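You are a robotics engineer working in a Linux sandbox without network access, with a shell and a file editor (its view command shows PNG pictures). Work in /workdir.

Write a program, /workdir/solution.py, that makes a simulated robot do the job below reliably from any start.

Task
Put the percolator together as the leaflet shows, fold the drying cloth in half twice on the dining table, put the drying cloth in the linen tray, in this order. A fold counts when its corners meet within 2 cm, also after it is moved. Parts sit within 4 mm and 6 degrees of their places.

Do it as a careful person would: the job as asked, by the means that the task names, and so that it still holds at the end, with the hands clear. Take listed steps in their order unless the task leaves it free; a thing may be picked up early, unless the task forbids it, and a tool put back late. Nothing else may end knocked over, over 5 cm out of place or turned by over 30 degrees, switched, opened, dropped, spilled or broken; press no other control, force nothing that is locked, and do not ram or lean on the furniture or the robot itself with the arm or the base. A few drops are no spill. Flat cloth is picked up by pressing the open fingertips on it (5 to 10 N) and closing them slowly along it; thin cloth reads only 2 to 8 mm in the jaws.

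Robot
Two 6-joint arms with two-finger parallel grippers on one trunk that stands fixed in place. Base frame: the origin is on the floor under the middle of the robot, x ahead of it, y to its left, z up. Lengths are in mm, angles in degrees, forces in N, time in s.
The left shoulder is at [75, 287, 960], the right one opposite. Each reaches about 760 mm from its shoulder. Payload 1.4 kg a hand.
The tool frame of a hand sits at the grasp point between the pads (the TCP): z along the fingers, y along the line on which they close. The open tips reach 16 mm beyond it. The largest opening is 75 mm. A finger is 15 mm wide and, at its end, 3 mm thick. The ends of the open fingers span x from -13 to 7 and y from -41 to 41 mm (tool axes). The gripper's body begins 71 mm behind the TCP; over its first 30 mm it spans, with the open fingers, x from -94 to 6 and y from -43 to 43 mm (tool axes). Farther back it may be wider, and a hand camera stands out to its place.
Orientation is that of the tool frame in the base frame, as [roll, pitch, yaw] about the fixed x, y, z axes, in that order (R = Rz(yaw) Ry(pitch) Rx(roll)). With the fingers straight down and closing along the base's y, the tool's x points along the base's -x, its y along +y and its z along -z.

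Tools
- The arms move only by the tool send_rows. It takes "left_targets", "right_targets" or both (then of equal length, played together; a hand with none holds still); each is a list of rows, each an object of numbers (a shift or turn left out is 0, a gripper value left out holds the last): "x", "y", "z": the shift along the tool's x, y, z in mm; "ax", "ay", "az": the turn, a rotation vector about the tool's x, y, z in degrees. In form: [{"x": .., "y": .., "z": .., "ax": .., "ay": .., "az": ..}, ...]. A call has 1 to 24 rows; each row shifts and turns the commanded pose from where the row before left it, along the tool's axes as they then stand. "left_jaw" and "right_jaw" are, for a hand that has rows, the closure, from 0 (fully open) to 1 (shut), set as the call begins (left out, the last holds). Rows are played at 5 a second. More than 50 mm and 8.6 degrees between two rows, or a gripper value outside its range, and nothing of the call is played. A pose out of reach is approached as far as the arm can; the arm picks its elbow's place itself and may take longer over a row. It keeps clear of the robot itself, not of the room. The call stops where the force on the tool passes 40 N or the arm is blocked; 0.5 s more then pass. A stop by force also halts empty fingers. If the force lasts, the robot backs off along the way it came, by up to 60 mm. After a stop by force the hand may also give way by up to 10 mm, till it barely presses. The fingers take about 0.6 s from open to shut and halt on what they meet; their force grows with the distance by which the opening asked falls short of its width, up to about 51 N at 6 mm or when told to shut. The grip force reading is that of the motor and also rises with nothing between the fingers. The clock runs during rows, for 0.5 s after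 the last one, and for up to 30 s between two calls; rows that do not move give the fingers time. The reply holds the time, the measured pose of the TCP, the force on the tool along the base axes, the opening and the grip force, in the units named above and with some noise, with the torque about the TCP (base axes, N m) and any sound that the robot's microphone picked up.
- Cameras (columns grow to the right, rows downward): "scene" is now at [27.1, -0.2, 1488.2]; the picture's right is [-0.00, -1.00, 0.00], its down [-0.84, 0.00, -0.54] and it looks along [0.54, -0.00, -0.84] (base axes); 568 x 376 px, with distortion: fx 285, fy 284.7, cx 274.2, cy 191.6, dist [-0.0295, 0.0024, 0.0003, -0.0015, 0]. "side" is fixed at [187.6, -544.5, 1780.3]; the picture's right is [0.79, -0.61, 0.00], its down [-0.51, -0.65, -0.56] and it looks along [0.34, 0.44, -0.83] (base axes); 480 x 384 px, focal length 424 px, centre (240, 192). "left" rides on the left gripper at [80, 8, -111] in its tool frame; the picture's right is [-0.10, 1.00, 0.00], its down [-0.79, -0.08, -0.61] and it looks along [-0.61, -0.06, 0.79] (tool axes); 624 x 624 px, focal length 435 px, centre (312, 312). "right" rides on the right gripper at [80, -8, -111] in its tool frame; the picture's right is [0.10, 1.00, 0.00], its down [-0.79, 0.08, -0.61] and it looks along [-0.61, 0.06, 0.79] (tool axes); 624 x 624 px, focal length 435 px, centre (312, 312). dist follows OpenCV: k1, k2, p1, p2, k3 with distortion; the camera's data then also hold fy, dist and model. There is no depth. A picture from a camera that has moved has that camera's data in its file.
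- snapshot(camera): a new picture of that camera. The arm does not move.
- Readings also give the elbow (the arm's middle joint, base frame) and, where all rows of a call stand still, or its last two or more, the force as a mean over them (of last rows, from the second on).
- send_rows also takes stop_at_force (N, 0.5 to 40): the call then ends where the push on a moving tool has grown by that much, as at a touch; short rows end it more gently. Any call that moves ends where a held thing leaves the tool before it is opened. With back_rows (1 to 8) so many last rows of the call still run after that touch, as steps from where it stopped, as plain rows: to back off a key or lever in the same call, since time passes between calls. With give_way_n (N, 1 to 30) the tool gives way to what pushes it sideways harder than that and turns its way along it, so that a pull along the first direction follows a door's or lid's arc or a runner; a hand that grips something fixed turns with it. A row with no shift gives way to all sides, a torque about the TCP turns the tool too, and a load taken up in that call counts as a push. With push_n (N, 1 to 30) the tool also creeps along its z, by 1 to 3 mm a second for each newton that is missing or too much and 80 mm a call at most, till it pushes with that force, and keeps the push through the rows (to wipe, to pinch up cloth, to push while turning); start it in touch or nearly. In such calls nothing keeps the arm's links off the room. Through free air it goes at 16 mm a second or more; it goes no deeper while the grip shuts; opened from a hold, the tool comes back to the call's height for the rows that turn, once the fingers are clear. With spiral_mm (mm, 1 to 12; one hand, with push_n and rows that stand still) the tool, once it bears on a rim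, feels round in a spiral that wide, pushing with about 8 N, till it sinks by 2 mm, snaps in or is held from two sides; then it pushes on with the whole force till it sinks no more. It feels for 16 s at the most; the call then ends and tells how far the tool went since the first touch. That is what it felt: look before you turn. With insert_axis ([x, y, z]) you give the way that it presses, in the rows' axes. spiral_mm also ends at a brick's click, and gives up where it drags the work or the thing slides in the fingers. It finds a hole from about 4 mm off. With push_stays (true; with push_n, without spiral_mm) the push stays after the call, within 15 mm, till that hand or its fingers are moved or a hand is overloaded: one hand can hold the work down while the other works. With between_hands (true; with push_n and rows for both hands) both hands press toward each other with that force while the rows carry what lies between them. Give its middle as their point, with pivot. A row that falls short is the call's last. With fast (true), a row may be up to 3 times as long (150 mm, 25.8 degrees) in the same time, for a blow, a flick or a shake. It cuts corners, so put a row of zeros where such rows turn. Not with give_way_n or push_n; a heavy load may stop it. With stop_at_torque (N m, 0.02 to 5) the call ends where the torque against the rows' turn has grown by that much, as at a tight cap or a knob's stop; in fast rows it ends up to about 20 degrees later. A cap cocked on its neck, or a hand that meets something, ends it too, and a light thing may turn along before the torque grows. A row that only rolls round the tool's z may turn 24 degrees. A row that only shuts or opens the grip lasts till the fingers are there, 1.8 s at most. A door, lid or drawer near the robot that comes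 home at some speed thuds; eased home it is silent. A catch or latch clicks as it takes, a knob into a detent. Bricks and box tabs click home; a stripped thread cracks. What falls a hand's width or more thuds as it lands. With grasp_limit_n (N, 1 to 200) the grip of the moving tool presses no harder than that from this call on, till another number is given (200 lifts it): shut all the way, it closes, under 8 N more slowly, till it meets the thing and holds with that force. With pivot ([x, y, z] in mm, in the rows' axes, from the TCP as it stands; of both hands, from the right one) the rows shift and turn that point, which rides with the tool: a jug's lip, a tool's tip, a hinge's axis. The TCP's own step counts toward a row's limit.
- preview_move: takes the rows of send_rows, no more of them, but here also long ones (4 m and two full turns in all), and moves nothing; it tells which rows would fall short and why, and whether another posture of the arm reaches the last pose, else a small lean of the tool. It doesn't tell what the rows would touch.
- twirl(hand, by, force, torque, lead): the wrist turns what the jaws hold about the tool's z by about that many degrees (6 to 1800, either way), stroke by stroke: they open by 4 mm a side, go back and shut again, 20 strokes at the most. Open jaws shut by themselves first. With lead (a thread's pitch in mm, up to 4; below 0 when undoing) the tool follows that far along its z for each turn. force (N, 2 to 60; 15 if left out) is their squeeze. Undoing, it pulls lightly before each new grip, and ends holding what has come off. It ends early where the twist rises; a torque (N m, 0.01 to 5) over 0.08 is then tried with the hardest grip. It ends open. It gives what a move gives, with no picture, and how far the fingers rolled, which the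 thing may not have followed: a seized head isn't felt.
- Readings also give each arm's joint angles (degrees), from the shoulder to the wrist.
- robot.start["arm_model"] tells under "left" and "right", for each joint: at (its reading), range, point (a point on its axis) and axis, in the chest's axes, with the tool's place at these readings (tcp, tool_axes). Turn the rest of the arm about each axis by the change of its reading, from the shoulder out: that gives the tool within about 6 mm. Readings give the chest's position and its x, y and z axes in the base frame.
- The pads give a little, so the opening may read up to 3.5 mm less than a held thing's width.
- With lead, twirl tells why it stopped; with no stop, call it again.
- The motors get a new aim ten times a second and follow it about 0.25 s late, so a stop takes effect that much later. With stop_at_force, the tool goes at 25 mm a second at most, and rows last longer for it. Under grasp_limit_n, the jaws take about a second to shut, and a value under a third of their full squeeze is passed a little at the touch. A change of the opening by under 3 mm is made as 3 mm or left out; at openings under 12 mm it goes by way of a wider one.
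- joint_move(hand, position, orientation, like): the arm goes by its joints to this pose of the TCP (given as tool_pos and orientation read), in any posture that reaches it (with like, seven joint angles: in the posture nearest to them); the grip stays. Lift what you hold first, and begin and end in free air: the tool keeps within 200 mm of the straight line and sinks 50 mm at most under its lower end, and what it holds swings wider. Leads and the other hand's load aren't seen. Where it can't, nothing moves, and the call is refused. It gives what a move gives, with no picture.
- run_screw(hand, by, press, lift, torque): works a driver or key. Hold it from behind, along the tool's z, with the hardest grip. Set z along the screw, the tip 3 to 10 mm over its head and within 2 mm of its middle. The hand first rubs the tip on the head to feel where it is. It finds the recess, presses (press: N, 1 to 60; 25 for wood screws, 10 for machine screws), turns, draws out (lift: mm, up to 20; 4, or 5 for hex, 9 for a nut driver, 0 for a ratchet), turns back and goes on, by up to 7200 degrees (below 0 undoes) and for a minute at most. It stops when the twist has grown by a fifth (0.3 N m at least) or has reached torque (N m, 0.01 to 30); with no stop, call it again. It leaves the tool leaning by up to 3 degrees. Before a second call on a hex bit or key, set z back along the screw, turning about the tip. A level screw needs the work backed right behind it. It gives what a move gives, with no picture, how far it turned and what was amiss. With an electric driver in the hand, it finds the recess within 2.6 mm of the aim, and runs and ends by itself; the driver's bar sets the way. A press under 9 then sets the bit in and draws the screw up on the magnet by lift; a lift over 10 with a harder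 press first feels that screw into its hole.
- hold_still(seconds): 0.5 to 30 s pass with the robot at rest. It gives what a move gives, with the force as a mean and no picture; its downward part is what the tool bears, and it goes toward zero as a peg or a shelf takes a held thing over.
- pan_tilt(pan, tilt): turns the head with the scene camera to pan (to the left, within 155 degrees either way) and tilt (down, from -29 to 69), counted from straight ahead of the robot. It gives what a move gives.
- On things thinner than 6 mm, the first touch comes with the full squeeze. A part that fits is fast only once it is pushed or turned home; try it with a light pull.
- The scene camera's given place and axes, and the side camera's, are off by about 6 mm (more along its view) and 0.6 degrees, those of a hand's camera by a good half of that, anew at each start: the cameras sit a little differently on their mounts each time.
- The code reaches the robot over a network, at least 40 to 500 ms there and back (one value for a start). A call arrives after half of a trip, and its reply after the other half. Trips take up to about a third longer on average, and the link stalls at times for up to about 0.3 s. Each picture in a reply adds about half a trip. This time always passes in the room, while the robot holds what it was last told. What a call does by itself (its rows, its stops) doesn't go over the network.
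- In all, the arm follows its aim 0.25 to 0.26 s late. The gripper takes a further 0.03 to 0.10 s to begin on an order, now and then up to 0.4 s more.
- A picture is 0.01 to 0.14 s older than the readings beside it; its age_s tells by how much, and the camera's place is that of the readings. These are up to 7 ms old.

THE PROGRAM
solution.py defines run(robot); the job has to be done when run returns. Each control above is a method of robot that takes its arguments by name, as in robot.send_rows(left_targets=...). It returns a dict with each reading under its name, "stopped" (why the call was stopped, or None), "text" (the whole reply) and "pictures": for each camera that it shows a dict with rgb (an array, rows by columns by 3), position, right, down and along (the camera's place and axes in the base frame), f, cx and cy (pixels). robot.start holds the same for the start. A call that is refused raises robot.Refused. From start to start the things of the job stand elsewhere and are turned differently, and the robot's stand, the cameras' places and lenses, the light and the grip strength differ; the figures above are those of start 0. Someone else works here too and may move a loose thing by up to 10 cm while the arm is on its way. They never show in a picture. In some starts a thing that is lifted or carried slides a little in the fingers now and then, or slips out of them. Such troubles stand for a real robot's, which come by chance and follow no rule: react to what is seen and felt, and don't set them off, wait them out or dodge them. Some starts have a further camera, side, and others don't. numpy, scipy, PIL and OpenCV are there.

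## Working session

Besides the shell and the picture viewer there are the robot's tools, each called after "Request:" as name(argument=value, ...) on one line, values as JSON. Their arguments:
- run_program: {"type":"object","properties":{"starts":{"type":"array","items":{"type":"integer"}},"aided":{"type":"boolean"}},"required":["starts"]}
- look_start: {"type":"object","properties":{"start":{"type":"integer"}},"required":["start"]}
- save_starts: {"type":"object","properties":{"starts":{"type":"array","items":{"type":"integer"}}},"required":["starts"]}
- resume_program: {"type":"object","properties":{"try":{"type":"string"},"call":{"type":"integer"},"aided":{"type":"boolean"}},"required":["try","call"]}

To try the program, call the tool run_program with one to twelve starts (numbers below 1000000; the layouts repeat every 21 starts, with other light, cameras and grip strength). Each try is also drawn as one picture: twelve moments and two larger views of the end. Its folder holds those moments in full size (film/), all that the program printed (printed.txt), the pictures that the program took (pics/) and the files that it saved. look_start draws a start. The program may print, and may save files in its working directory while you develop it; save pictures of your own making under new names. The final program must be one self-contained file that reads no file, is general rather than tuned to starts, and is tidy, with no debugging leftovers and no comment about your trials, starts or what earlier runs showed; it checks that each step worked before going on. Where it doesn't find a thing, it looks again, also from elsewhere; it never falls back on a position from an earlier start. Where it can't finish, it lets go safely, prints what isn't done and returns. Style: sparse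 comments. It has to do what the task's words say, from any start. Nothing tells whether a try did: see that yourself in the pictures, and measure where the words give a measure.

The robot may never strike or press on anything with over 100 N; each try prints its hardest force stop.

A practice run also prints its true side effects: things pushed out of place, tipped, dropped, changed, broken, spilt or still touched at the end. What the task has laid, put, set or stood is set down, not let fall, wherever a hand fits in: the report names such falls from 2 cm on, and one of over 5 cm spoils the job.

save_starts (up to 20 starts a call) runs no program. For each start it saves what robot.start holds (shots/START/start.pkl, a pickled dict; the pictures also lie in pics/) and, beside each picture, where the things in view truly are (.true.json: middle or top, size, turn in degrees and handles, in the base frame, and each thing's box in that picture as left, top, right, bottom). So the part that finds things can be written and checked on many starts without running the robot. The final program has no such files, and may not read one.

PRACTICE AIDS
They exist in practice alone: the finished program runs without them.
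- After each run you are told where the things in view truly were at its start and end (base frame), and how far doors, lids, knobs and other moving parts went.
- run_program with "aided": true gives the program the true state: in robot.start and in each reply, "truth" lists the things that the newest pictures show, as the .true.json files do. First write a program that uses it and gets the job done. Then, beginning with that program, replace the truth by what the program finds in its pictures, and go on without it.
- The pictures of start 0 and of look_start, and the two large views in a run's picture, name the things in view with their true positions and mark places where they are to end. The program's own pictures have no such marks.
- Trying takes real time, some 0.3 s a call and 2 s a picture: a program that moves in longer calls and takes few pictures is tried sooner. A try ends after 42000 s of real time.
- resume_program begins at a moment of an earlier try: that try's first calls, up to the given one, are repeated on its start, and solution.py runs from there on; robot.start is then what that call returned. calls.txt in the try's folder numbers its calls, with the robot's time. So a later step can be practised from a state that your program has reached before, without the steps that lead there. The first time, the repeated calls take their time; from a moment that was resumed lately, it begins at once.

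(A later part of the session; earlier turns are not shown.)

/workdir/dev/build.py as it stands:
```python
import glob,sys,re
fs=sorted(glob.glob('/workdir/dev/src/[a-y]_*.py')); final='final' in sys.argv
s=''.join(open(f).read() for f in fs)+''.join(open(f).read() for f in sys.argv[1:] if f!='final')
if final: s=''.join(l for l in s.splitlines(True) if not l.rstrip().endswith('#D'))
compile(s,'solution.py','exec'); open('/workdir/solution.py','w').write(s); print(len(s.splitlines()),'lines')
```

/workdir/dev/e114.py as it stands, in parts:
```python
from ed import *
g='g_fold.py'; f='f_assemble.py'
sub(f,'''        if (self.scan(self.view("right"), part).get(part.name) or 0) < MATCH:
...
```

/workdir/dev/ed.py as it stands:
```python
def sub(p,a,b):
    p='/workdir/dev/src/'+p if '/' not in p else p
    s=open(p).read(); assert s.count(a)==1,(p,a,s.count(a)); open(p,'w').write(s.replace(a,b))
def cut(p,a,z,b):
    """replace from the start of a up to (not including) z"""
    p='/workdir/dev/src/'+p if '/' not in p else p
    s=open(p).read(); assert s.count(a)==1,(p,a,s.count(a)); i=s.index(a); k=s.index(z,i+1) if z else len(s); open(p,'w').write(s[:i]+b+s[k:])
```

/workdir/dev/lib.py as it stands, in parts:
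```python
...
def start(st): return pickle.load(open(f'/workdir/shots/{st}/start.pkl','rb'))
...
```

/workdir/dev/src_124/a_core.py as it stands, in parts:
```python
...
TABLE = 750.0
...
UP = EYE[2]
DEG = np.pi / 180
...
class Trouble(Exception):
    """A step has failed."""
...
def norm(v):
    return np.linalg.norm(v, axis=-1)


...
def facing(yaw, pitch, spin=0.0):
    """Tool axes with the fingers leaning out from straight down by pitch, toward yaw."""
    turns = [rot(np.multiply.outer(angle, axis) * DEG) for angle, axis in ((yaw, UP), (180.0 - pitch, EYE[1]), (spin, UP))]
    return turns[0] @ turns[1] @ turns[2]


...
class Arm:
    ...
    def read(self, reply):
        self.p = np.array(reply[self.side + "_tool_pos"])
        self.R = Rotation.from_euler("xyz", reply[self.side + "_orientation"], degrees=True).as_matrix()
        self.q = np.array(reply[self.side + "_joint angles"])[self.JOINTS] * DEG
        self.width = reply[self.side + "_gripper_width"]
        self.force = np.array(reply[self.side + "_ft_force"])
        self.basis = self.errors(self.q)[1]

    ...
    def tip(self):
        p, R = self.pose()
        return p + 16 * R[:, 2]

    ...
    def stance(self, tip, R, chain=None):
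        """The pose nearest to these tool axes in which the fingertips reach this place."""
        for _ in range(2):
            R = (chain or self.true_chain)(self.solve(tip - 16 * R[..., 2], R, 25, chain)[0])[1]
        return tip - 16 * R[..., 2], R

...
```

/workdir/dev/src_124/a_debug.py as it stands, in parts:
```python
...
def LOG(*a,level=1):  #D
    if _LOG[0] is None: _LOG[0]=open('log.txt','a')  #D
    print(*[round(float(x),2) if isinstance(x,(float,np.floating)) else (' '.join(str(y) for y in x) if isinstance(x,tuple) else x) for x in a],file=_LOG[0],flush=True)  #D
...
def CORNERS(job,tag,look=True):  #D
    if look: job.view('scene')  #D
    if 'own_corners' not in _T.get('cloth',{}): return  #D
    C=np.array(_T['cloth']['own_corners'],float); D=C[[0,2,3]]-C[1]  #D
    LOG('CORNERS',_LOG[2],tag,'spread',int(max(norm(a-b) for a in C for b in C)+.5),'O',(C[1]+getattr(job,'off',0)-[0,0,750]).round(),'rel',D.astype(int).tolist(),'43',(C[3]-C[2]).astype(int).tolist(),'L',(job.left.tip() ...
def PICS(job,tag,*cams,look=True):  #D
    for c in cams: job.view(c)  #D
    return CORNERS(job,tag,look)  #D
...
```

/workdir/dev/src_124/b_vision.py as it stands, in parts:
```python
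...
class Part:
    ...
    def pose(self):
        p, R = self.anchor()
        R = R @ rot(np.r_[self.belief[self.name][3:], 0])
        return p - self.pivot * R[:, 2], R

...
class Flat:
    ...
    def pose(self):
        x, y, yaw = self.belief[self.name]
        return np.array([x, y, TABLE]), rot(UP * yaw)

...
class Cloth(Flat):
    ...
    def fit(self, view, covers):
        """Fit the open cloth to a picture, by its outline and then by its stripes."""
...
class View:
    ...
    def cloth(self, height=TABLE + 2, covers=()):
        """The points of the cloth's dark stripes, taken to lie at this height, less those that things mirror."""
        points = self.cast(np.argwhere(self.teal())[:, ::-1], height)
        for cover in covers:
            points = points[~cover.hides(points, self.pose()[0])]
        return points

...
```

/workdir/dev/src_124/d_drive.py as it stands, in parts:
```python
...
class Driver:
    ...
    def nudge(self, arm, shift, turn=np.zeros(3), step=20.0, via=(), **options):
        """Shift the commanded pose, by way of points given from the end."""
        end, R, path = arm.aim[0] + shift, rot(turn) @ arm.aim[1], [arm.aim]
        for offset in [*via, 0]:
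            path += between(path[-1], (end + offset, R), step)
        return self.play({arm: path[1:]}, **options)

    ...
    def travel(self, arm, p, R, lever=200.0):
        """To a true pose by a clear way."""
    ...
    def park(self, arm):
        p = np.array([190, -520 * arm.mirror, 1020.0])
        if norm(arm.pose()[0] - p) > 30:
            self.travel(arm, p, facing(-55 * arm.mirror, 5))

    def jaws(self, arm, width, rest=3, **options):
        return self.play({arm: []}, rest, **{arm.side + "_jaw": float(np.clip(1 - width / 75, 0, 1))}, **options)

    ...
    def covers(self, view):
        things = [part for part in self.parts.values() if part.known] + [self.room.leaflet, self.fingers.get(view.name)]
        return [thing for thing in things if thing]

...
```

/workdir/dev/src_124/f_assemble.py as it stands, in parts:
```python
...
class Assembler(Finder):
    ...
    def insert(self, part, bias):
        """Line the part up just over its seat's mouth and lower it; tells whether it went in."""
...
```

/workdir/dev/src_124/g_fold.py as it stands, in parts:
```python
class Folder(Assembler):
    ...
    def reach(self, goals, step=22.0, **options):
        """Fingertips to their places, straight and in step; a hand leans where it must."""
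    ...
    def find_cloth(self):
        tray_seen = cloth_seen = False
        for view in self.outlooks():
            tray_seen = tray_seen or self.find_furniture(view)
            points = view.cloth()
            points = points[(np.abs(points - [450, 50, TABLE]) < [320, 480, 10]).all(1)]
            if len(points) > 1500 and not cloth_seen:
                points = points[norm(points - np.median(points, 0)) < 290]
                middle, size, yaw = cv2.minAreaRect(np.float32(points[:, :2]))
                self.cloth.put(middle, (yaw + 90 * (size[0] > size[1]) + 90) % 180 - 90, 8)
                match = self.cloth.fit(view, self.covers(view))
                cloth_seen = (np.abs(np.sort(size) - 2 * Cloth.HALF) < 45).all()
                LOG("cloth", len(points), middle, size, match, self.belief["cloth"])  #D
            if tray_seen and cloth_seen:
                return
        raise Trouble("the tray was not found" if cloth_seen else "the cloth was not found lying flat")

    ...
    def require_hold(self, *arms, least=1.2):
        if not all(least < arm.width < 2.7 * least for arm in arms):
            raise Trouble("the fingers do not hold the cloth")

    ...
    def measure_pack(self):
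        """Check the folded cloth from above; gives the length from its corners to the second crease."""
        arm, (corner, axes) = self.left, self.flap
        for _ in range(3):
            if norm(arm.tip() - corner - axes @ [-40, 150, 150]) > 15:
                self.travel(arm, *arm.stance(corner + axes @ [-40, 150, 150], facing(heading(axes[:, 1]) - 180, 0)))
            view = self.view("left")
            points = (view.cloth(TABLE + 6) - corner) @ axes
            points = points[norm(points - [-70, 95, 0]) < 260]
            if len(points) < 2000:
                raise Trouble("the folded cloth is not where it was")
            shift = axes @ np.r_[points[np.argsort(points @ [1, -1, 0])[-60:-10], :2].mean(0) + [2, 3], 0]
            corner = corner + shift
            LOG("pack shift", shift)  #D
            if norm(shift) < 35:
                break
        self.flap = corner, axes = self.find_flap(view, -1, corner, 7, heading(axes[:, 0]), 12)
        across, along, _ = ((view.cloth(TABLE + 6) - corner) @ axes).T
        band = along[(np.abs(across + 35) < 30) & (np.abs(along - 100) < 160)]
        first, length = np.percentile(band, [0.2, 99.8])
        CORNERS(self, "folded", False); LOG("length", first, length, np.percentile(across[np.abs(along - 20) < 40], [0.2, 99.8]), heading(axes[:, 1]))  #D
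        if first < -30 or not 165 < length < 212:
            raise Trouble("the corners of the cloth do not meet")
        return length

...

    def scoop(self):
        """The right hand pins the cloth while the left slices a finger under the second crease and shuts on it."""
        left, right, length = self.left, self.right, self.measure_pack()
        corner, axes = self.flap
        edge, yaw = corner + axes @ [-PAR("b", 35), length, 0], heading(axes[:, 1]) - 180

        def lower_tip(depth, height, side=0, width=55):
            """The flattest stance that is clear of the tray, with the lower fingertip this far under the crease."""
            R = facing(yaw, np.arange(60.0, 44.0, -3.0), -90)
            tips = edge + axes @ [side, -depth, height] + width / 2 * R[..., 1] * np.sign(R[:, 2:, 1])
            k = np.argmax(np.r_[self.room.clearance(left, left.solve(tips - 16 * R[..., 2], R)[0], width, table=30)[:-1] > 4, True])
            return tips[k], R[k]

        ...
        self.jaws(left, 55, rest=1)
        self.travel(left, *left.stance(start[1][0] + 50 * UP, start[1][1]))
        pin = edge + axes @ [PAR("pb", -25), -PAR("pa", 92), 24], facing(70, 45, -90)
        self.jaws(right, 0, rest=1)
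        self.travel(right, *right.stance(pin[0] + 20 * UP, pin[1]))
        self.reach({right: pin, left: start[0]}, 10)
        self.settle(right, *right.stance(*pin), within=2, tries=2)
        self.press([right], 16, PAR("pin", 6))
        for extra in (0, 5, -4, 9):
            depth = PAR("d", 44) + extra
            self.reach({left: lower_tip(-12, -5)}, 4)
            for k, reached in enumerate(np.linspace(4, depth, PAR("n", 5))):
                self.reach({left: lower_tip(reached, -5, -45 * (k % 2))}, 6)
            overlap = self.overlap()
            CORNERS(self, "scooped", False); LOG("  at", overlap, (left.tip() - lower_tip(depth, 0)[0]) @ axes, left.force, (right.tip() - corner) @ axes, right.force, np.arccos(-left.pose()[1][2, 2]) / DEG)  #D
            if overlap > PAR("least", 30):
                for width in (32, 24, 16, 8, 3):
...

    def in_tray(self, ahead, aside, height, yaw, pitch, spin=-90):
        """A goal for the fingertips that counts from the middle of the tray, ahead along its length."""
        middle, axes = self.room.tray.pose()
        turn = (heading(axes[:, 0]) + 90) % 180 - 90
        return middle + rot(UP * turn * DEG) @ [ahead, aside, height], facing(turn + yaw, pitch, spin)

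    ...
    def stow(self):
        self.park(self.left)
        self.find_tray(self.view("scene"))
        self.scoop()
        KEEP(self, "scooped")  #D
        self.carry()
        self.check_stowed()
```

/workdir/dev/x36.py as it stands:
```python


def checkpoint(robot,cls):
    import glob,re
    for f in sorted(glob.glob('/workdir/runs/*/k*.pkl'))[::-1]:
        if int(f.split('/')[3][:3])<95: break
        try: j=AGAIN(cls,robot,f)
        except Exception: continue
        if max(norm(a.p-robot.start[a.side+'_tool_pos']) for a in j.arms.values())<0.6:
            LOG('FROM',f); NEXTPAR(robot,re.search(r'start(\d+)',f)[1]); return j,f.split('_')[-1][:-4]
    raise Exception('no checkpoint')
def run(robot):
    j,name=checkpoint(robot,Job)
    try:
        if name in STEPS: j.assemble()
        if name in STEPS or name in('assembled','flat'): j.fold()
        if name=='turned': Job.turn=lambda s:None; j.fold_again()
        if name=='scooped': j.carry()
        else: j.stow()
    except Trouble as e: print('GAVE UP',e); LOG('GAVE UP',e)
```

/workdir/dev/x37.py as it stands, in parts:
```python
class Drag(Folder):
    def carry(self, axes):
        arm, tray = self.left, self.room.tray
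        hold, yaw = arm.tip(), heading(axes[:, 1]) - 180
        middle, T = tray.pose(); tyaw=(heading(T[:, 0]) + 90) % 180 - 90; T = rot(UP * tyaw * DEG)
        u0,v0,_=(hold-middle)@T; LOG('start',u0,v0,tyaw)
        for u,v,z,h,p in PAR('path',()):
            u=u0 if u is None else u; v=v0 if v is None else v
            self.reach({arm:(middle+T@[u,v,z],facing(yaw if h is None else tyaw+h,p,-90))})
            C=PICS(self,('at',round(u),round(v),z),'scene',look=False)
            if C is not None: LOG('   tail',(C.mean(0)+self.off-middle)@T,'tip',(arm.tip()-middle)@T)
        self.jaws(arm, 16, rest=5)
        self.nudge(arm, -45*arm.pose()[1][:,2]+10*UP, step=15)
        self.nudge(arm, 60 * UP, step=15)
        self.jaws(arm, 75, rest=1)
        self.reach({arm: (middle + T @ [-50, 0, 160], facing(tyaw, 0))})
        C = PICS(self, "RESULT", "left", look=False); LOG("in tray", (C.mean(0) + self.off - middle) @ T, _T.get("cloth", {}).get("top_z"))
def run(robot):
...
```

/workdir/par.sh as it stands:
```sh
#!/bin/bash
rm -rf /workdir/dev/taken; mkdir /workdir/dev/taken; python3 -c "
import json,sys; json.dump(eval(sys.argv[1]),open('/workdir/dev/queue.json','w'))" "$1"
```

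```bash
cd /workdir/dev && cat > /tmp/e.py <<'EOF'
import re,sys
sys.path.insert(0,'/workdir/dev')
from ed import *
f='/workdir/dev/src/g_fold.py'
L=open(f).read().splitlines(True)
L=[l if l.rstrip().endswith('#D') else re.sub(r'PAR\("\w+", (-?[\d.]+)\)',r'\1',l) for l in L]
open(f,'w').write(''.join(L))
cut('g_fold.py','    def scoop(self):','        edge, yaw = corner','''    def scoop(self):
        """The right hand pins the cloth while the left slices a finger under the second crease; tells whether it got a hold."""
        left, right, length = self.left, self.right, self.measure_pack()
        corner, axes = self.flap
''')
cut('g_fold.py','        for extra in (0, 5, -4, 9):','    def in_tray','''        for depth in (44, 49, 40):
            self.reach({left: lower_tip(-12, -5)}, 4)
            for k, reached in enumerate(np.linspace(4, depth, 5)):
                self.reach({left: lower_tip(reached, -5, -45 * (k % 2))}, 6)
            overlap = self.overlap()
            CORNERS(self, "scooped", False); LOG("  at", overlap, (left.tip() - lower_tip(depth, 0)[0]) @ axes, left.force, (right.tip() - corner) @ axes, right.force, np.arccos(-left.pose()[1][2, 2]) / DEG)  #D
            if overlap > 30:
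                for width in (32, 24, 16, 8, 3):
                    self.reach({left: lower_tip(depth - 4 + 0.25 * (55 - width), 0.55 * (55 - width) - 5, 0, width)}, 30,
                               left_jaw=1 - width / 75 if width > 3 else 1.0, grasp_limit_n=40)
                self.jaws(left, 0, rest=4)
                PICS(self, "gripped", "left", look=False); LOG("  grip", left.width)  #D
                if 3.2 < left.width < 8.6:
                    break
            self.reach({left: lower_tip(depth - 15, 12)}, 10, left_jaw=1 - 55 / 75)
            self.reach({left: start[0]}, 10)
        self.nudge(right, axes @ [0, -20, 60], step=15)
        if left.width > 8.6:
            self.nudge(left, axes @ [0, 10, 60], step=15)
            self.travel(right, *right.stance(corner + axes @ [-40, -10, 90], facing(60, 50, -45)))
            return False
        self.park(right)
        self.reach({left: (left.tip() * [1, 1, 0] + (TABLE + 70) * UP, facing(yaw, 55, -90))})
        PICS(self, "lifted", "scene", look=False)  #D
        self.require_hold(left, least=3.2)
        return True

''')
sub('g_fold.py','''        self.scoop()
''','''        if not any(self.scoop() for _ in range(3)):
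            raise Trouble("no finger got under the folded cloth")
''')
sub('g_fold.py','''                match = self.cloth.fit(view, self.covers(view))
                cloth_seen''','''                self.cloth.fit(view, self.covers(view))
                cloth_seen''')
sub('g_fold.py','len(points), middle, size, match, self','len(points), middle, size, self')
sub('g_fold.py','''            if norm(arm.tip() - corner - axes @ [-40, 150, 150]) > 15:
''','''            self.jaws(arm, 75, rest=1)
            if norm(arm.tip() - corner - axes @ [-40, 150, 150]) > 15:
''') if 0 else None
EOF
python3 /tmp/e.py; python3 build.py x36.py; grep -n "KEEP" ../runs/123_start157/log.txt ../runs/119_start157/log.txt | tail; cat src/b_vision.py
```

```text
2272 lines
../runs/119_start157/log.txt:444:KEEP knob call 248
../runs/119_start157/log.txt:482:KEEP knob call 257
../runs/119_start157/log.txt:511:KEEP knob call 266
../runs/119_start157/log.txt:545:KEEP knob call 277
../runs/119_start157/log.txt:584:KEEP knob call 286
../runs/119_start157/log.txt:614:KEEP knob call 295
../runs/119_start157/log.txt:651:KEEP knob call 301
../runs/119_start157/log.txt:695:KEEP assembled call 330
../runs/119_start157/log.txt:702:KEEP flat call 332
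../runs/119_start157/log.txt:758:KEEP turned call 371


class Shape:
    """A body of revolution: its section (radius, height), the corners that show as rims, the sides as outlines."""

    GRAIN = 4

    def __init__(self, section, rims, sides):
        self.section, self.rims, self.sides = np.array(section, float), rims, sides
        self.radius, self.height = self.section.max(0)
        solid = np.zeros((int(self.height + 20) * self.GRAIN, int(self.radius + 10) * self.GRAIN), np.uint8)
        cv2.fillPoly(solid, [np.int32((self.section + [0, 10]) * self.GRAIN * 16)], 1, shift=4)
        self.field = np.float32(distance_transform_edt(1 - solid) - distance_transform_edt(solid)) / self.GRAIN

    def distance(self, points):
        r, z = np.hypot(points[..., 0], points[..., 1]), points[..., 2] + 10
        column = np.minimum(r * self.GRAIN + 0.5, self.field.shape[1] - 1).astype(int)
        row = np.clip(z * self.GRAIN + 0.5, 0, len(self.field) - 1).astype(int)
        return self.field[row, column] + np.maximum(np.hypot(r - column / self.GRAIN, z - row / self.GRAIN) - 0.2, 0)

    def depth(self, rise, height):
        """How far the lowest point lies under the axis at this height; rise is the axis' upward part."""
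        (r, z), rise = self.section.T, np.asarray(rise)[..., None]
        return (r * np.sqrt(np.maximum(1 - rise ** 2, 0)) - (z - height) * rise).max(-1)

    def marks(self, tilt=0.0, turn=0.0):
        """Points on the body, with sign 1, and on the table before and beside it, with sign -1."""
        outline, middle, R = polyline(self.section, 0.5), self.height / 2, facing(turn, 180 - tilt)
        weights, turns = np.cumsum(outline[:, 0]), level(np.arange(48) * 137.5)
        r, z = outline[np.searchsorted(weights, (np.arange(48) + 0.5) / 48 * weights[-1])].T
        body = (0.85 * r[:, None] * turns + (z[:, None] - middle) * UP) @ R.T + self.depth(R[2, 2], middle) * UP
        ring = (1.15 * max(self.radius, middle * bool(tilt)) + 6) * level(np.linspace(65, 295, 16))
        return np.vstack([body, ring]), np.r_[np.ones(48), -np.ones(16)]

    def edges(self, eye, step):
        """Points and tangents of the edges for a camera at eye."""
        reach, toward = np.hypot(eye[0], eye[1]) + 1e-6, np.arctan2(eye[1], eye[0])
        slopes, found = np.diff(self.section, axis=0), []
        for k in self.rims:
            r, z = self.section[abs(k)]
            angles = np.linspace(0, 2 * np.pi, max(12, int(2 * np.pi * r / step)), endpoint=False)
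            if k < 0:
                lit = [dz * (reach * np.cos(angles - toward) - r) - dr * (eye[2] - z) for dr, dz in slopes[-k - 1:-k + 1]]
                angles = angles[lit[0] * lit[1] < 0]
            found += [(r, z, a, 0, 0, 1) for a in angles]
        for k in self.sides:
            (r, z), (dr, dz) = self.section[k], slopes[k]
            graze, count = (r + dr / dz * (eye[2] - z)) / reach, max(1, int(np.hypot(dr, dz) / step))
            if abs(graze) < 1:
                found += [(r + t * dr, z + t * dz, toward + side * np.arccos(graze), dr, dz, 0)
                          for t in (np.arange(count) + 0.5) / count for side in (-1, 1)]
        r, z, a, dr, dz, da = np.array(found).T
        c, s = np.cos(a), np.sin(a)
        return np.c_[r * c, r * s, z], unit(np.c_[dr * c - da * s, dr * s + da * c, dz])

    def hides(self, points, eye):
        rays, middle, size = unit(eye - points), UP * self.height / 2, np.hypot(self.radius, self.height / 2)
        along = ((middle - points) * rays).sum(1)
        near = (norm(points + along[:, None] * rays - middle) < size) & (along > -size) & (along < norm(eye - points))
        steps = np.maximum(along[near, None] + np.arange(-size, size, 1.2), 0.9)
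        near[near] = (self.distance(points[near, None] + steps[..., None] * rays[near, None]) < -0.3).any(1)
        return near


SHAPES = {
    "pot": Shape([(0, 0), (47.1, 0), (47.1, 114.8), (44, 114.8), (44, 4), (0, 4)], [1, 2, 3], [1]),
    "stem": Shape([(0, 0), (41.3, 0), (41.6, 2.8), (4.9, 11.5), (4.9, 46), (10.8, 46), (11, 50.3), (4.95, 50.4), (5.05, 127.3),
                   (3.55, 130.7), (0, 130.7)], [1, 2, 5, 6, 9], [2, 3, 5, 7, 8]),
    "spring": Shape([(7, 0), (8.3, 0.4), (8.45, 1), (8.45, 17.4), (7.9, 18.4), (6.9, 19.1), (6.35, 18.6), (6, 17.6), (5.7, 1.3),
                     (7, 0)], [-1, -2, -3, -4, -5, -6, -7], [2]),
    "cup": Shape([(5.4, 0), (29.1, 0), (29.1, 40), (26, 40), (26, 3), (8.7, 3), (8.7, 38), (5.4, 38), (5.4, 0)], [1, 2, 3, 6, 7], [1]),
    "plate": Shape([(5.35, 0), (29.4, 0), (29.5, 3.15), (11, 3.1), (11, 14.05), (5.35, 14.05), (5.35, 0)], [1, 2, 3, 4, 5], [3]),
    "lid": Shape([(39, 0), (42.2, 0), (42.2, 6.5), (47.2, 6.1), (48, 9.85), (14.37, 32.55), (14.55, 45.95), (10.1, 45.95),
                  (10, 33), (0, 33), (0, 30), (12, 30), (39, 11)], [1, -3, 4, 5, 6, 7], [1, 4, 5]),
    "knob": Shape([(0, 0), (9, 0), (9.85, 1.1), (9.85, 8.3), (14.2, 8.5), (14.8, 11.5), (13.97, 21.8), (9.75, 28.3), (0, 29.5)],
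                  [-1, -2, -4, -5, -6, -7], [1, 2, 4, 5, 6]),
}


# Mean and spread of each thing's colour, as View.tints counts it.
TINTS = {
    "table": [(0, 0, -0.1), (0.1, 0.13, 0.45)],
    "pot": [(0.27, 0.32, -0.9), (0.16, 0.13, 0.6)],
    "stem": [(0.13, 0.15, -0.3), (0.08, 0.08, 0.6)],
    "spring": [(-0.36, -0.36, -0.85), (0.16, 0.2, 0.45)],
    "cup": [(0.11, 0.12, -1.2), (0.12, 0.12, 0.5)],
    "plate": [(-0.15, -0.62, -0.4), (0.13, 0.25, 0.6)],
    "lid": [(0.36, 0.4, -0.7), (0.18, 0.15, 0.5)],
    "knob": [(-0.37, -0.54, -0.35), (0.13, 0.22, 0.4)],
}


# Per part that can topple: the tilts at which it comes to rest, the likeliest first; the height and the width at
# which it is then taken; and the tilt from which it stands up by itself.
Fall = namedtuple("Fall", "rests grip width safe")
FALLS = {
    "stem": Fall((106, 38, 18), 75.0, 9.8, 30.0),
    "spring": Fall((90,), 9.5, 17.2, 18.0),
    "cup": Fall((90, 180), 20.0, 58.0, 25.0),
    "plate": Fall((180,), 1.5, 3.1, 60.0),
    "knob": Fall((93, 60, 175), 15.0, 29.3, 14.0),
}


class Part:
    """One part of the percolator: on the table, riding in a hand or seated on another part."""

    def __init__(self, name, belief):
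        self.name, self.belief, self.shape = name, belief, SHAPES[name]
        self.carrier, self.hold, self.frame, self.pivot = None, None, EYE, 0.0
        self.known = self.sure = self.upset = self.toppled = False
        belief.reset(name, 0, np.ones(5))

    @property
    def seated(self):
        return isinstance(self.carrier, Part)

    def put(self, place, spread, carrier=None):
        """Its place counts in the room, or from the foot of the part that carries it."""
        self.carrier, self.frame, self.pivot, self.known, self.toppled = carrier, EYE, 0.0, True, False
        self.belief.reset(self.name, np.r_[place, 0, 0], [spread, spread, 0.1] + [(0.25 if carrier else 0.03) * DEG] * 2)

    def lay(self, place, yaw, tilt, spread):
        """Toppled, with its middle over a place and its top toward yaw. It then counts down, aside and along."""
        self.carrier, self.frame, self.pivot, self.known, self.toppled = None, facing(yaw, 90), self.shape.height / 2, True, True
        middle = place + self.shape.depth(np.cos(tilt * DEG), self.pivot) * UP
        self.belief.reset(self.name, np.r_[middle @ self.frame, 0, (tilt - 90) * DEG], [0.7, spread, spread, 10 * DEG * (tilt < 180), 3 * DEG])

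    def loosen(self, spread):
        self.belief.loosen([self.name], spread * np.array([0, 1, 1, DEG, 0] if self.toppled else [1, 1, 0, 0, 0]))

    def rests(self):
        """The tilts and turns in which it may be resting, each with its rank."""
        tilts = [0, *(FALLS[self.name].rests if self.upset and self.name in FALLS else ())]
        return {(tilt, turn): rank for rank, tilt in enumerate(tilts) for turn in range(0, 360 if 0 < tilt < 170 else 1, 24)}

    def attach(self, arm):
        """From here on its place counts from the TCP, in upright axes with y along the jaws' travel."""
        (p, R), (tool_p, tool_R) = self.pose(), arm.pose()
        ahead = unit(np.cross(tool_R[:, 1], R[:, 2]))
        axis = R[:, 2] if self.name == "knob" else np.cross(ahead, tool_R[:, 1])
        self.carrier, self.frame = arm, tool_R.T @ np.c_[ahead, np.cross(axis, ahead), axis]
        self.pivot, self.hold = (tool_p - p) @ axis, np.r_[(p - tool_p) @ ahead, 0, 0, 0, 0]
        self.belief.reset(self.name, self.hold, np.zeros(5))

    def clamp(self, arm):
        """It rides in a hand that holds its rim by the faces, with its top toward the lower finger."""
        axis = -np.sign(arm.R[2, 1]) * EYE[1]
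        self.carrier, self.frame, self.pivot = arm, np.c_[UP, np.cross(axis, UP), axis], FALLS[self.name].grip
        self.belief.reset(self.name, [self.shape.radius, 0, 0, 0, 0], np.zeros(5))

    def anchor(self):
        p, R = self.carrier.pose() if self.carrier else (np.zeros(3), EYE)
        return p + R @ self.frame @ self.belief[self.name][:3], R @ self.frame

    def pose(self):
        p, R = self.anchor()
        R = R @ rot(np.r_[self.belief[self.name][3:], 0])
        return p - self.pivot * R[:, 2], R

    def at(self, height=0.0):
        p, R = self.pose()
        return p + height * R[:, 2]

    def spot(self):
        """The point of the table under its middle."""
        return self.at(self.shape.height / 2) * [1, 1, 0] + TABLE * UP

    def twist(self):
        own = self.belief.place(self.name, twists(*self.anchor())[:, :5])
        return own + self.carrier.twist() if self.carrier else own

    def edges(self, eye, step):
        return self.shape.edges(eye, step)

    def hides(self, points, eye):
        p, R = self.pose()
        return self.shape.hides((points - p) @ R, (eye - p) @ R)


class Flat:
    """A thing that lies flat on the table."""

    def __init__(self, name, belief):
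        self.name, self.belief, self.known = name, belief, False
        belief.reset(name, 0, np.ones(3))

    def put(self, place, yaw, spread):
        self.known = True
        self.belief.reset(self.name, [*place[:2], yaw * DEG], [spread, spread, spread / 250])

    def pose(self):
        x, y, yaw = self.belief[self.name]
        return np.array([x, y, TABLE]), rot(UP * yaw)

    def at(self, *offset):
        p, R = self.pose()
        return p + R @ offset

    def twist(self):
        return self.belief.place(self.name, twists(self.pose()[0], EYE)[:, [0, 1, 5]])


class Cloth(Flat):
    """The drying cloth, or the part of it that lies on top. Its stripes run along its y; they and its ends are wavy."""

    HALF = np.array([140.5, 201.5])
    STRIPES = np.clip(38.5 * np.arange(8)[:, None] - [152.1, 130.6], -138.7, None)
    WAVE = np.arange(-200, 201, 40), [-2.5, 0, 2.6, 2.4, 2.2, 5.6, 9.1, 7.3, 2.5, 0.6, 3.2]
    BOW = STRIPES.mean(1), [-0.5, 2.3, 7.3, 10.3, 8.6, 6.5, 6, 4.5]
    CORNER = np.array([140.7, -199.3, 0])

    def unwaved(self, x, y):
        return x - np.interp(y + 0.156 * x, *self.WAVE), y - np.interp(x, *self.BOW)

    def dark(self, x, y):
        x, y = self.unwaved(x, y)
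        return ((self.STRIPES[:, 0] < x[..., None]) & (x[..., None] < self.STRIPES[:, 1])).any(-1) & (np.abs(y) < self.HALF[1])

    def edges(self, eye, step):
        """Points and tangents round the bands that are being fitted, clockwise."""
        points = []
        for (near, far), ends in itertools.product(self.bands, (-1, 1)):
            side, end = far if ends > 0 else near, ends * self.HALF[1]
            points += [(side, y, 0, -ends, 0) for y in np.arange(-180, 191, 10)]
            points += [(x, end + np.interp(x, *self.BOW), ends, 0, 0) for x in np.arange(near + 5, far - 4, 3)]
        x, y, *tangents = np.array([point for point in points if self.span[0] < point[1] < self.span[1]]).T
        return np.c_[x + np.interp(y + 0.156 * x, *self.WAVE), y, self.height + 0 * x], np.array(tangents).T

    def align(self, view, covers, prior, mask, errors, bands, span=(-250, 250), height=1.0):
        """Fit these bands to a mask. Gives the share of their edges that are in place."""
        self.bands, self.span, self.height = bands, span, height
        field = np.float32(distance_transform_edt(1 - mask) - distance_transform_edt(mask))
        field -= 0.5 * np.sign(field) + 1.0
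        for error in errors:
            outline = Outline(view, self, covers)
            if len(outline.points) < 16:
                return 0.0
            pixels, normals, motion, twist = outline.projected()
            moves = np.einsum("nk,nkt->nt", normals, motion)
            scale = norm(moves[:, :3])
            offsets = sample(field, pixels[None])[0] / scale
            weights = np.sqrt(min(1, 30 / len(pixels)) / (error ** 2 + offsets ** 2))
            self.belief.update(prior, moves * (weights / scale)[:, None] @ twist, offsets * weights)
        return np.mean(np.abs(offsets) < 2.5)

    def fit(self, view, covers):
        """Fit the open cloth to a picture, by its outline and then by its stripes."""
        teal, hull, prior = view.teal(), np.zeros(view.size[::-1], np.uint8), self.belief.save()
        pixels = np.argwhere(teal)[:, ::-1]
        pixels = pixels[(np.abs((view.cast(pixels) - self.pose()[0]) @ self.pose()[1])[:, :2] < self.HALF + 60).all(1)]
        if len(pixels) < 500:
            return 0.0
        cv2.fillPoly(hull, [cv2.convexHull(np.int32(pixels))], 1)
        self.align(view, covers, prior, hull, (12, 8, 5, 4), [self.STRIPES.ravel()[[0, -1]]])
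        match = self.align(view, covers, prior, teal, (3, 2, 1.2, 1.2), self.STRIPES)
        if match < MATCH:
            self.belief.restore(prior)
        return match

    def strays(self, view, covers):
        """The share of the dark stripes in a picture that lies beside the open cloth's place."""
        p, R = self.pose()
        beyond = (np.abs((view.cloth(covers=covers) - p) @ R)[:, :2] - self.HALF).max(1)
        return np.sum((beyond > 18) & (beyond < 110)) / (np.sum(beyond < 110) + 500)

    def flanks(self, view, tip, shifts):
        """How much cloth lies flat on either side of a ridge, by how far the stripes have been drawn in."""
        p, R = self.pose()
        middle = (tip - p) @ R * [1, 1, 0]
        for side in (-1, 1):
            points = middle + grid(side * np.arange(22, 140, 2), np.arange(-30, 41, 5), [2]).reshape(1, -1, 3)
            pixels = view.project(p + points @ R.T)
            seen = view.shows(pixels, 2) & (sample(view.free(), pixels) > 0.9)
            x, y = np.broadcast_arrays(points[seen, 0] + side * shifts[:, None], points[seen, 1])
< truncated lines 287-347 >
...ye[2] - points[:, 2:], -1e-3)
        hit = eye + share * (points - eye)
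        return (share[:, 0] < 1) & (np.abs(hit[:, 1]) < self.HALF + 5) & (hit[:, 0] < self.LENGTH + 10)

    def distance(self, points):
        x, y, z = np.moveaxis((points - self.foot) @ self.R, -1, 0)
        board = np.max([self.SLOPE[0] * z - self.SLOPE[2] * x, -x, z - self.LENGTH * self.SLOPE[2], 0 * x], 0)
        return np.minimum(np.hypot(board, np.maximum(np.abs(y) - self.HALF, 0)) - 5, 200 - x)


class Fingers:
    """The fingers as a camera sees them; y counts outward from a finger's inner face."""

    LINES = [
        (1, [(5.37, 2.32, 16), (5.2, 5.01, 1.75), (5.49, 7.26, -12.1), (5.59, 15.14, -31.31), (5.63, 24.36, -53.47)]),
        (1, [(4.52, -0.07, 15.33), (-4.97, -0.1, 15.29)]),
        (1, [(-6.53, -0.09, 14.44), (-13.73, -0.08, 6.82), (-19.43, -0.02, 0.46), (-28.02, 0.44, -9.86),
             (-39.26, 1.16, -22.54), (-49.12, 0.83, -39.35)]),
        (-1, [(5.45, 2.66, 16), (5.35, 5.24, 2.3), (5.51, 7.76, -12.33), (5.57, 14.37, -28.24), (5.57, 22.08, -46.59)]),
        (-1, [(4.47, 0.28, 15.17), (-5.03, 0.26, 15.15)]),
        (-1, [(-6.02, 0.2, 14.03), (-13.03, 0.23, 6.59), (-18.71, 0.31, 0.54), (-26.8, 0.77, -9.66)]),
    ]
    DEPTHS = [-70, -57, -45, -31, -22, -12, 0, 14, 16]
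    THICKNESS = [26, 26, 21, 15, 11.5, 7.5, 5.3, 2.9, 2.6]
    FAR_SIDE = [-94, -94, -62, -45, -39, -30, -19.5, -6.5, -5]

    def __init__(self, arm):
        self.arm, self.name = arm, "fingers"
        self.pose, self.twist = arm.pose, arm.twist

    def edges(self, eye, step):
        points, tangents = [], []
        for side, line in self.LINES:
            line = (np.array(line) + [0, self.arm.width / 2, 0]) * [1, side * self.arm.mirror, 1]
            for a, b in zip(line, line[1:]):
                count = int(norm(b - a) / 1.5)
                points += [a + (b - a) * (k + 0.5) / count for k in range(count)]
                tangents += [b - a] * count
        return np.array(points), unit(np.array(tangents))

    def hides(self, points, eye):
        p, R = self.pose()
        points, eye = (points - p) @ R, (eye - p) @ R
        z = np.arange(17.0, -63, -1.5)
        share = (z - eye[2]) / np.maximum(points[:, 2:] - eye[2], 1e-3)
        x, y = (eye[k] + share * (points[:, k:k + 1] - eye[k]) for k in (0, 1))
        y = np.abs(y) - self.arm.width / 2
        inside = ((y > -0.4) & (y < np.interp(z, self.DEPTHS, self.THICKNESS) + 1.5) & (x < 6.5)
                  & (x > np.interp(z, self.DEPTHS, self.FAR_SIDE) - 1.5) & (share < 1))
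        return inside.any(1) | (x[:, -1] < 9)


class View:
    """One picture, with its camera's pose as it is believed to be."""

    def __init__(self, picture, name, belief, arm=None):
        self.name, self.belief, self.arm = name, belief, arm
        self.f, self.centre = picture["f"], np.array([picture["cx"], picture["cy"]]) - 0.5
        self.given, self.rgb = picture_pose(picture), np.asarray(picture["rgb"], np.uint8)
        if "dist" in picture:
            lens = np.array([[self.f, 0, self.centre[0]], [0, picture.get("fy", self.f), self.centre[1]], [0, 0, 1]])
            ideal = np.array([[self.f, 0, self.centre[0]], [0, self.f, self.centre[1]], [0, 0, 1]])
            maps = cv2.initUndistortRectifyMap(lens, np.array(picture["dist"], float), EYE, ideal,
                                               self.rgb.shape[1::-1], cv2.CV_32FC1)
            self.rgb = cv2.remap(self.rgb, *maps, cv2.INTER_CUBIC, borderMode=cv2.BORDER_REPLICATE)
        self.size = np.array(self.rgb.shape[1::-1])
        self.image = cv2.GaussianBlur(np.sqrt(self.rgb.astype(np.float32) + 8) * 16, (0, 0), 0.7)
        self.maps = {}
        if arm:
            arm.R = self.given[1] @ arm.mount[1].T
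            arm.p = self.given[0] - arm.R @ arm.mount[0]
            belief.reset(arm.side + " play", 0, arm.PLAY)
        elif name not in belief.index:
            belief.reset(name, 0, [5, 5, 8] + [0.6 * DEG] * 3)

    def pose(self):
        if self.arm:
            (p, R), error = self.arm.pose(), self.belief[self.name + " mount"]
            return p + R @ (self.arm.mount[0] + error[:3]), R @ rot(error[3:]) @ self.arm.mount[1]
        (p, R), error = self.given, self.belief[self.name]
        return p + R @ error[:3], R @ rot(error[3:])

    def twist(self):
        if self.arm:
            own = twists(self.pose()[0], self.arm.pose()[1])
            return self.arm.twist() + self.belief.place(self.name + " mount", own)
        return self.belief.place(self.name, twists(*self.pose()))

    def project(self, points):
        p, R = self.pose()
        seen = (points - p) @ R
        return seen[..., :2] / np.maximum(seen[..., 2:], 1) * self.f + self.centre

    def cast(self, pixels, height=TABLE):
        """Where the rays through these pixels meet a level plane."""
        p, R = self.pose()
        rays = (np.asarray(pixels) - self.centre) / self.f @ R[:, :2].T + R[:, 2]
        return p + rays * (height - p[2]) / np.minimum(rays[..., 2:], -1e-3)

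    def shows(self, pixels, margin=5):
        return ((pixels > margin) & (pixels < self.size - 1 - margin)).all(-1)

    def motion(self, points):
        """How the pixels of these points move per unit of twist: n x 2 x 6."""
        p, R = self.pose()
        seen = (points - p) @ R
        depth = np.maximum(seen[:, 2], 1)[:, None, None]
        shift = (R.T[:2] - seen[:, :2, None] / depth * R[:, 2]) * self.f / depth
        return np.concatenate([shift, np.cross(points[:, None], shift)], -1)

    def free(self):
        """1 for the pixels that the camera's own hand leaves free."""
        if "free" not in self.maps:
            pixels = grid(*(np.arange(4.0, size, 8) for size in self.size))
            hidden = np.zeros(pixels.shape[:2], bool)
            if self.arm:
                hidden = Fingers(self.arm).hides(self.cast(pixels.reshape(-1, 2)), self.pose()[0]).reshape(hidden.shape)
            self.maps["free"] = cv2.resize(cv2.erode(np.float32(~hidden.T), None), tuple(map(int, self.size)))
        return self.maps["free"]

    def tints(self):
        """Logs of green to red, of blue to green and of the brightness, less those of the table top."""
        if "tints" not in self.maps:
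            r, g, b = np.log(cv2.GaussianBlur(self.rgb.astype(np.float32) + 8, (0, 0), 0.7)).transpose(2, 0, 1)
            tints, wood = np.dstack([g - r, b - g, (r + g + b) / 3]), np.array([-0.04, -0.08, 5.1])
            pixels = self.project(grid(np.arange(290, 660, 8), np.arange(-380, 560, 8), [TABLE]).reshape(1, -1, 3))
            seen = sample(tints, pixels)[self.shows(pixels) & (sample(self.free(), pixels) > 0.9)]
            seen = seen[(np.abs(seen - wood) < [0.2, 0.25, 0.8]).all(1)]
            self.maps["tints"] = tints - np.float32(np.median(np.vstack([seen, [wood] * 20]), 0))
        return self.maps["tints"]

    def likeness(self, name):
        """How much each pixel has this thing's colour, from 0 to 1."""
        tint, spread = np.float32(TINTS[name])
        return np.exp(-0.5 * np.square((self.tints() - tint) / spread).sum(2))

    def teal(self):
        tints = self.tints()
        return cv2.morphologyEx(np.uint8((tints[..., 0] > 0.42) & (tints[..., 1] < 0.5 * tints[..., 0] + 0.05)), cv2.MORPH_OPEN, np.ones((2, 2)))

    def cloth(self, height=TABLE + 2, covers=()):
        """The points of the cloth's dark stripes, taken to lie at this height, less those that things mirror."""
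        points = self.cast(np.argwhere(self.teal())[:, ::-1], height)
        for cover in covers:
            points = points[~cover.hides(points, self.pose()[0])]
        return points

    def match(self, tone, marks, places, yaws, floor):
        """For each place and yaw: how well a tone picture follows the signs of the marks, from -1 to 1."""
        points, signs = marks
        pixels = self.project(places[:, None] + points @ rot(np.multiply.outer(yaws * DEG, UP)).swapaxes(-1, -2))
        values, weights = sample(np.dstack([tone, self.free()]), pixels).transpose(2, 0, 1)
        weights = weights * self.shows(pixels, 1)
        shares = [weights[:, signs == sign].mean(1) + 1e-6 for sign in (1, -1)]
        high, low = ((values * weights)[:, signs == sign].mean(1) / share for sign, share in zip((1, -1), shares))
        scatter = (np.square(values - np.where(signs > 0, high[:, None], low[:, None])) * weights).mean(1)
        contrast = (high - low) / np.sqrt((high - low) ** 2 + 4 * scatter + floor ** 2)
        return contrast * np.clip(2 * np.minimum(*shares) - 0.4, 0, 1)

    def directions(self, blur):
        """Edge strength by doubled angle, as two channels."""
        if blur not in self.maps:
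            smooth = cv2.GaussianBlur(self.image, (0, 0), min(0.6 * blur, 1.3))
            gx, gy = cv2.Sobel(smooth, -1, 1, 0) / 8, cv2.Sobel(smooth, -1, 0, 1) / 8
            xx, xy, yy = (gx * gx).mean(2), (gx * gy).mean(2), (gy * gy).mean(2)
            field = np.dstack([xx - yy, 2 * xy]) / (xx + yy + 9)[..., None]
            self.maps[blur] = cv2.GaussianBlur(field, (0, 0), 0.6 * blur) if blur > 1.5 else field
        return self.maps[blur]

    def nearest_edges(self, pixels, normals, reach):
        """Offsets along the normals to the best edge within reach, and the edges' strength from 0 to 1."""
        steps = np.arange(-reach - 1.5, reach + 1.6, 0.5)
        line = pixels[:, None] + steps[:, None] * normals[:, None]
        sideways = normals[:, None, ::-1] * [-1.2, 1.2]
        profile = sum(sample(self.image, line + k * sideways, cv2.INTER_CUBIC) for k in (-1, 0, 1)) / 3
        slope = np.sqrt(np.square(profile[:, 2:] - profile[:, :-2]).mean(2))
        middle = slope[:, 1:-1]
        merit = ((middle > slope[:, :-2]) & (middle >= slope[:, 2:])) * middle / (middle + 8)
        best, rows = (merit * np.exp(-0.5 * (steps[2:-2] / (0.6 * reach)) ** 2)).argmax(1), np.arange(len(pixels))
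        a, b, c = (slope[rows, best + k] for k in range(3))
        offsets = steps[best + 2] + np.clip(0.25 * (a - c) / np.minimum(a - 2 * b + c, -1e-6), -0.5, 0.5)
        return offsets, (merit[rows, best] > 0) * np.clip((b - 2) / 8, 0, 1)


def sample(image, pixels, how=cv2.INTER_LINEAR):
    return cv2.remap(image, pixels.astype(np.float32), None, how, borderMode=cv2.BORDER_REPLICATE)


class Outline:
    """The edges of one body that a view should show."""

    def __init__(self, view, body, covers):
        self.view, self.body = view, body
        (p, R), eye = body.pose(), view.pose()[0]
        points, tangents = body.edges((eye - p) @ R, max(norm(eye - p) - 40, 60) * 3.2 / view.f)
        world = points @ R.T + p
        seen = view.shows(view.project(world)) & ((world - eye) @ view.pose()[1][:, 2] > 25)
        for cover in covers:
            seen[seen] = ~cover.hides(world[seen], eye)
        self.points, self.tangents = points[seen], tangents[seen]

    def projected(self):
        p, R = self.body.pose()
        world = self.points @ R.T + p
        pixels = self.view.project(world)
        along = unit(self.view.project(world + 0.1 * self.tangents @ R.T) - pixels)
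        return pixels, along[:, ::-1] * [-1, 1], self.view.motion(world), self.body.twist() - self.view.twist()

    def lock(self, belief):
        """Search all poses that the belief allows, from coarse to fine, and move its mean to the best."""
        pixels, normals, motion, twist = self.projected()
        pick = slice(None, None, 1 + len(pixels) // 130)
        pixels, normals, motion = pixels[pick], normals[pick], motion[pick].reshape(-1, 6)
        values, vectors = np.linalg.eigh(belief.cov)
        root = vectors * np.sqrt(np.maximum(values, 0))
        u, s, vt = np.linalg.svd(motion @ twist @ root, full_matrices=False)
        modes, spread = (u * s)[:, :6].T.reshape(6, -1, 2), s[:6] / np.sqrt(len(pixels))
        doubled = np.c_[normals[:, 0] ** 2 - normals[:, 1] ** 2, 2 * normals.prod(1)]
        blurs = [b for b in (24, 12, 6, 3, 1.5) if np.prod(1 + 2 * np.floor(3.5 * spread / b + 0.3)) < 15000] or [24]
        best, spans = np.zeros((1, 6)), np.floor(3.5 * spread / blurs[-1] + 0.3)
        for blur in [b for b in (24, 12, 6, 3, 1.5) if b <= blurs[-1]]:
            grid = itertools.product(*(np.arange(-n, n + 1) * blur / (s + 1e-9) for n, s in zip(spans, spread)))
            tries = (best[:, None] + np.array(list(grid))).reshape(-1, 6)[:32000]
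            field = sample(self.view.directions(blur), pixels + np.tensordot(tries, modes, 1))
            merit = np.einsum("tnk,nk->t", field, doubled) / len(pixels) * np.exp(-0.015 * np.square(tries).sum(1))
            best, spans = tries[np.argsort(-merit)[:20]], 1.0 * (spread > blur / 6)
        belief.mean = belief.mean + root @ vt[:6].T @ best[0]

    def measure(self, reach):
        """Rows and misses for the filter, and the share of the edges that lie where they should."""
        pixels, normals, motion, twist = self.projected()
        offsets, strength = self.view.nearest_edges(pixels, normals, reach)
        weights = strength / np.sqrt(1 + (offsets / (0.25 * reach)) ** 2)
        weights *= np.sqrt(min(1, 30 / (np.square(weights).sum() + 1e-9))) / 0.35
        moves = np.einsum("nk,nkt->nt", normals, motion) * weights[:, None]
        table = np.c_[moves @ twist, offsets * weights]
        # A body may look a little thicker or thinner than it is, which must not be taken for depth.
        swell = 0.2 * (moves[:, :3] * (unit(self.points * [1, 1, 0]) @ self.body.pose()[1].T)).sum(1)
        table -= (1 - 1 / np.sqrt(1 + swell @ swell)) * np.outer(unit(swell), unit(swell) @ table)
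        allowed = np.clip(0.012 * np.ptp(pixels, axis=0).max() / 2, 0.9, 1.6) if isinstance(self.body, Part) else 0.9
        return table[:, :-1], table[:, -1], np.mean(np.minimum(1, 3 * strength) * (np.abs(offsets) < allowed))


def refine(belief, prior, outlines, reaches):
    for reach in reaches:
        rows, misses, shares = zip(*(outline.measure(reach) for outline in outlines))
        belief.update(prior, np.vstack(rows), np.hstack(misses))
    return shares


def track(view, bodies, covers, lock=True):
    """Fit these bodies to the picture and learn from it. Gives each body's match: None where it is out of sight."""
    belief, matches, found = view.belief, {}, []
    first = belief.save()
    for body in bodies:
        prior, outline = belief.save(), Outline(view, body, covers)
        matches[body.name] = None
        if len(outline.points) >= 16 and lock:
            outline.lock(belief)
            outline = Outline(view, body, covers)
        if len(outline.points) >= 16:
            matches[body.name] = refine(belief, prior, [outline], (4, 3, 2, 2))[0]
        if (matches[body.name] or 0) > MATCH:
            found.append(outline)
        else:
            belief.restore(prior)
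    if len(found) > 1:
        refine(belief, first, found, (2, 2))
    return matches
```

```bash
cd /workdir/dev && python3 build.py final && python3 -m pyflakes ../solution.py; cp ../solution.py ../final_124.py; python3 build.py; cd ..; ./par.sh "{'*':[{}]}"
```

```text
2103 lines
2252 lines
python3.13: No module named pyflakes
```

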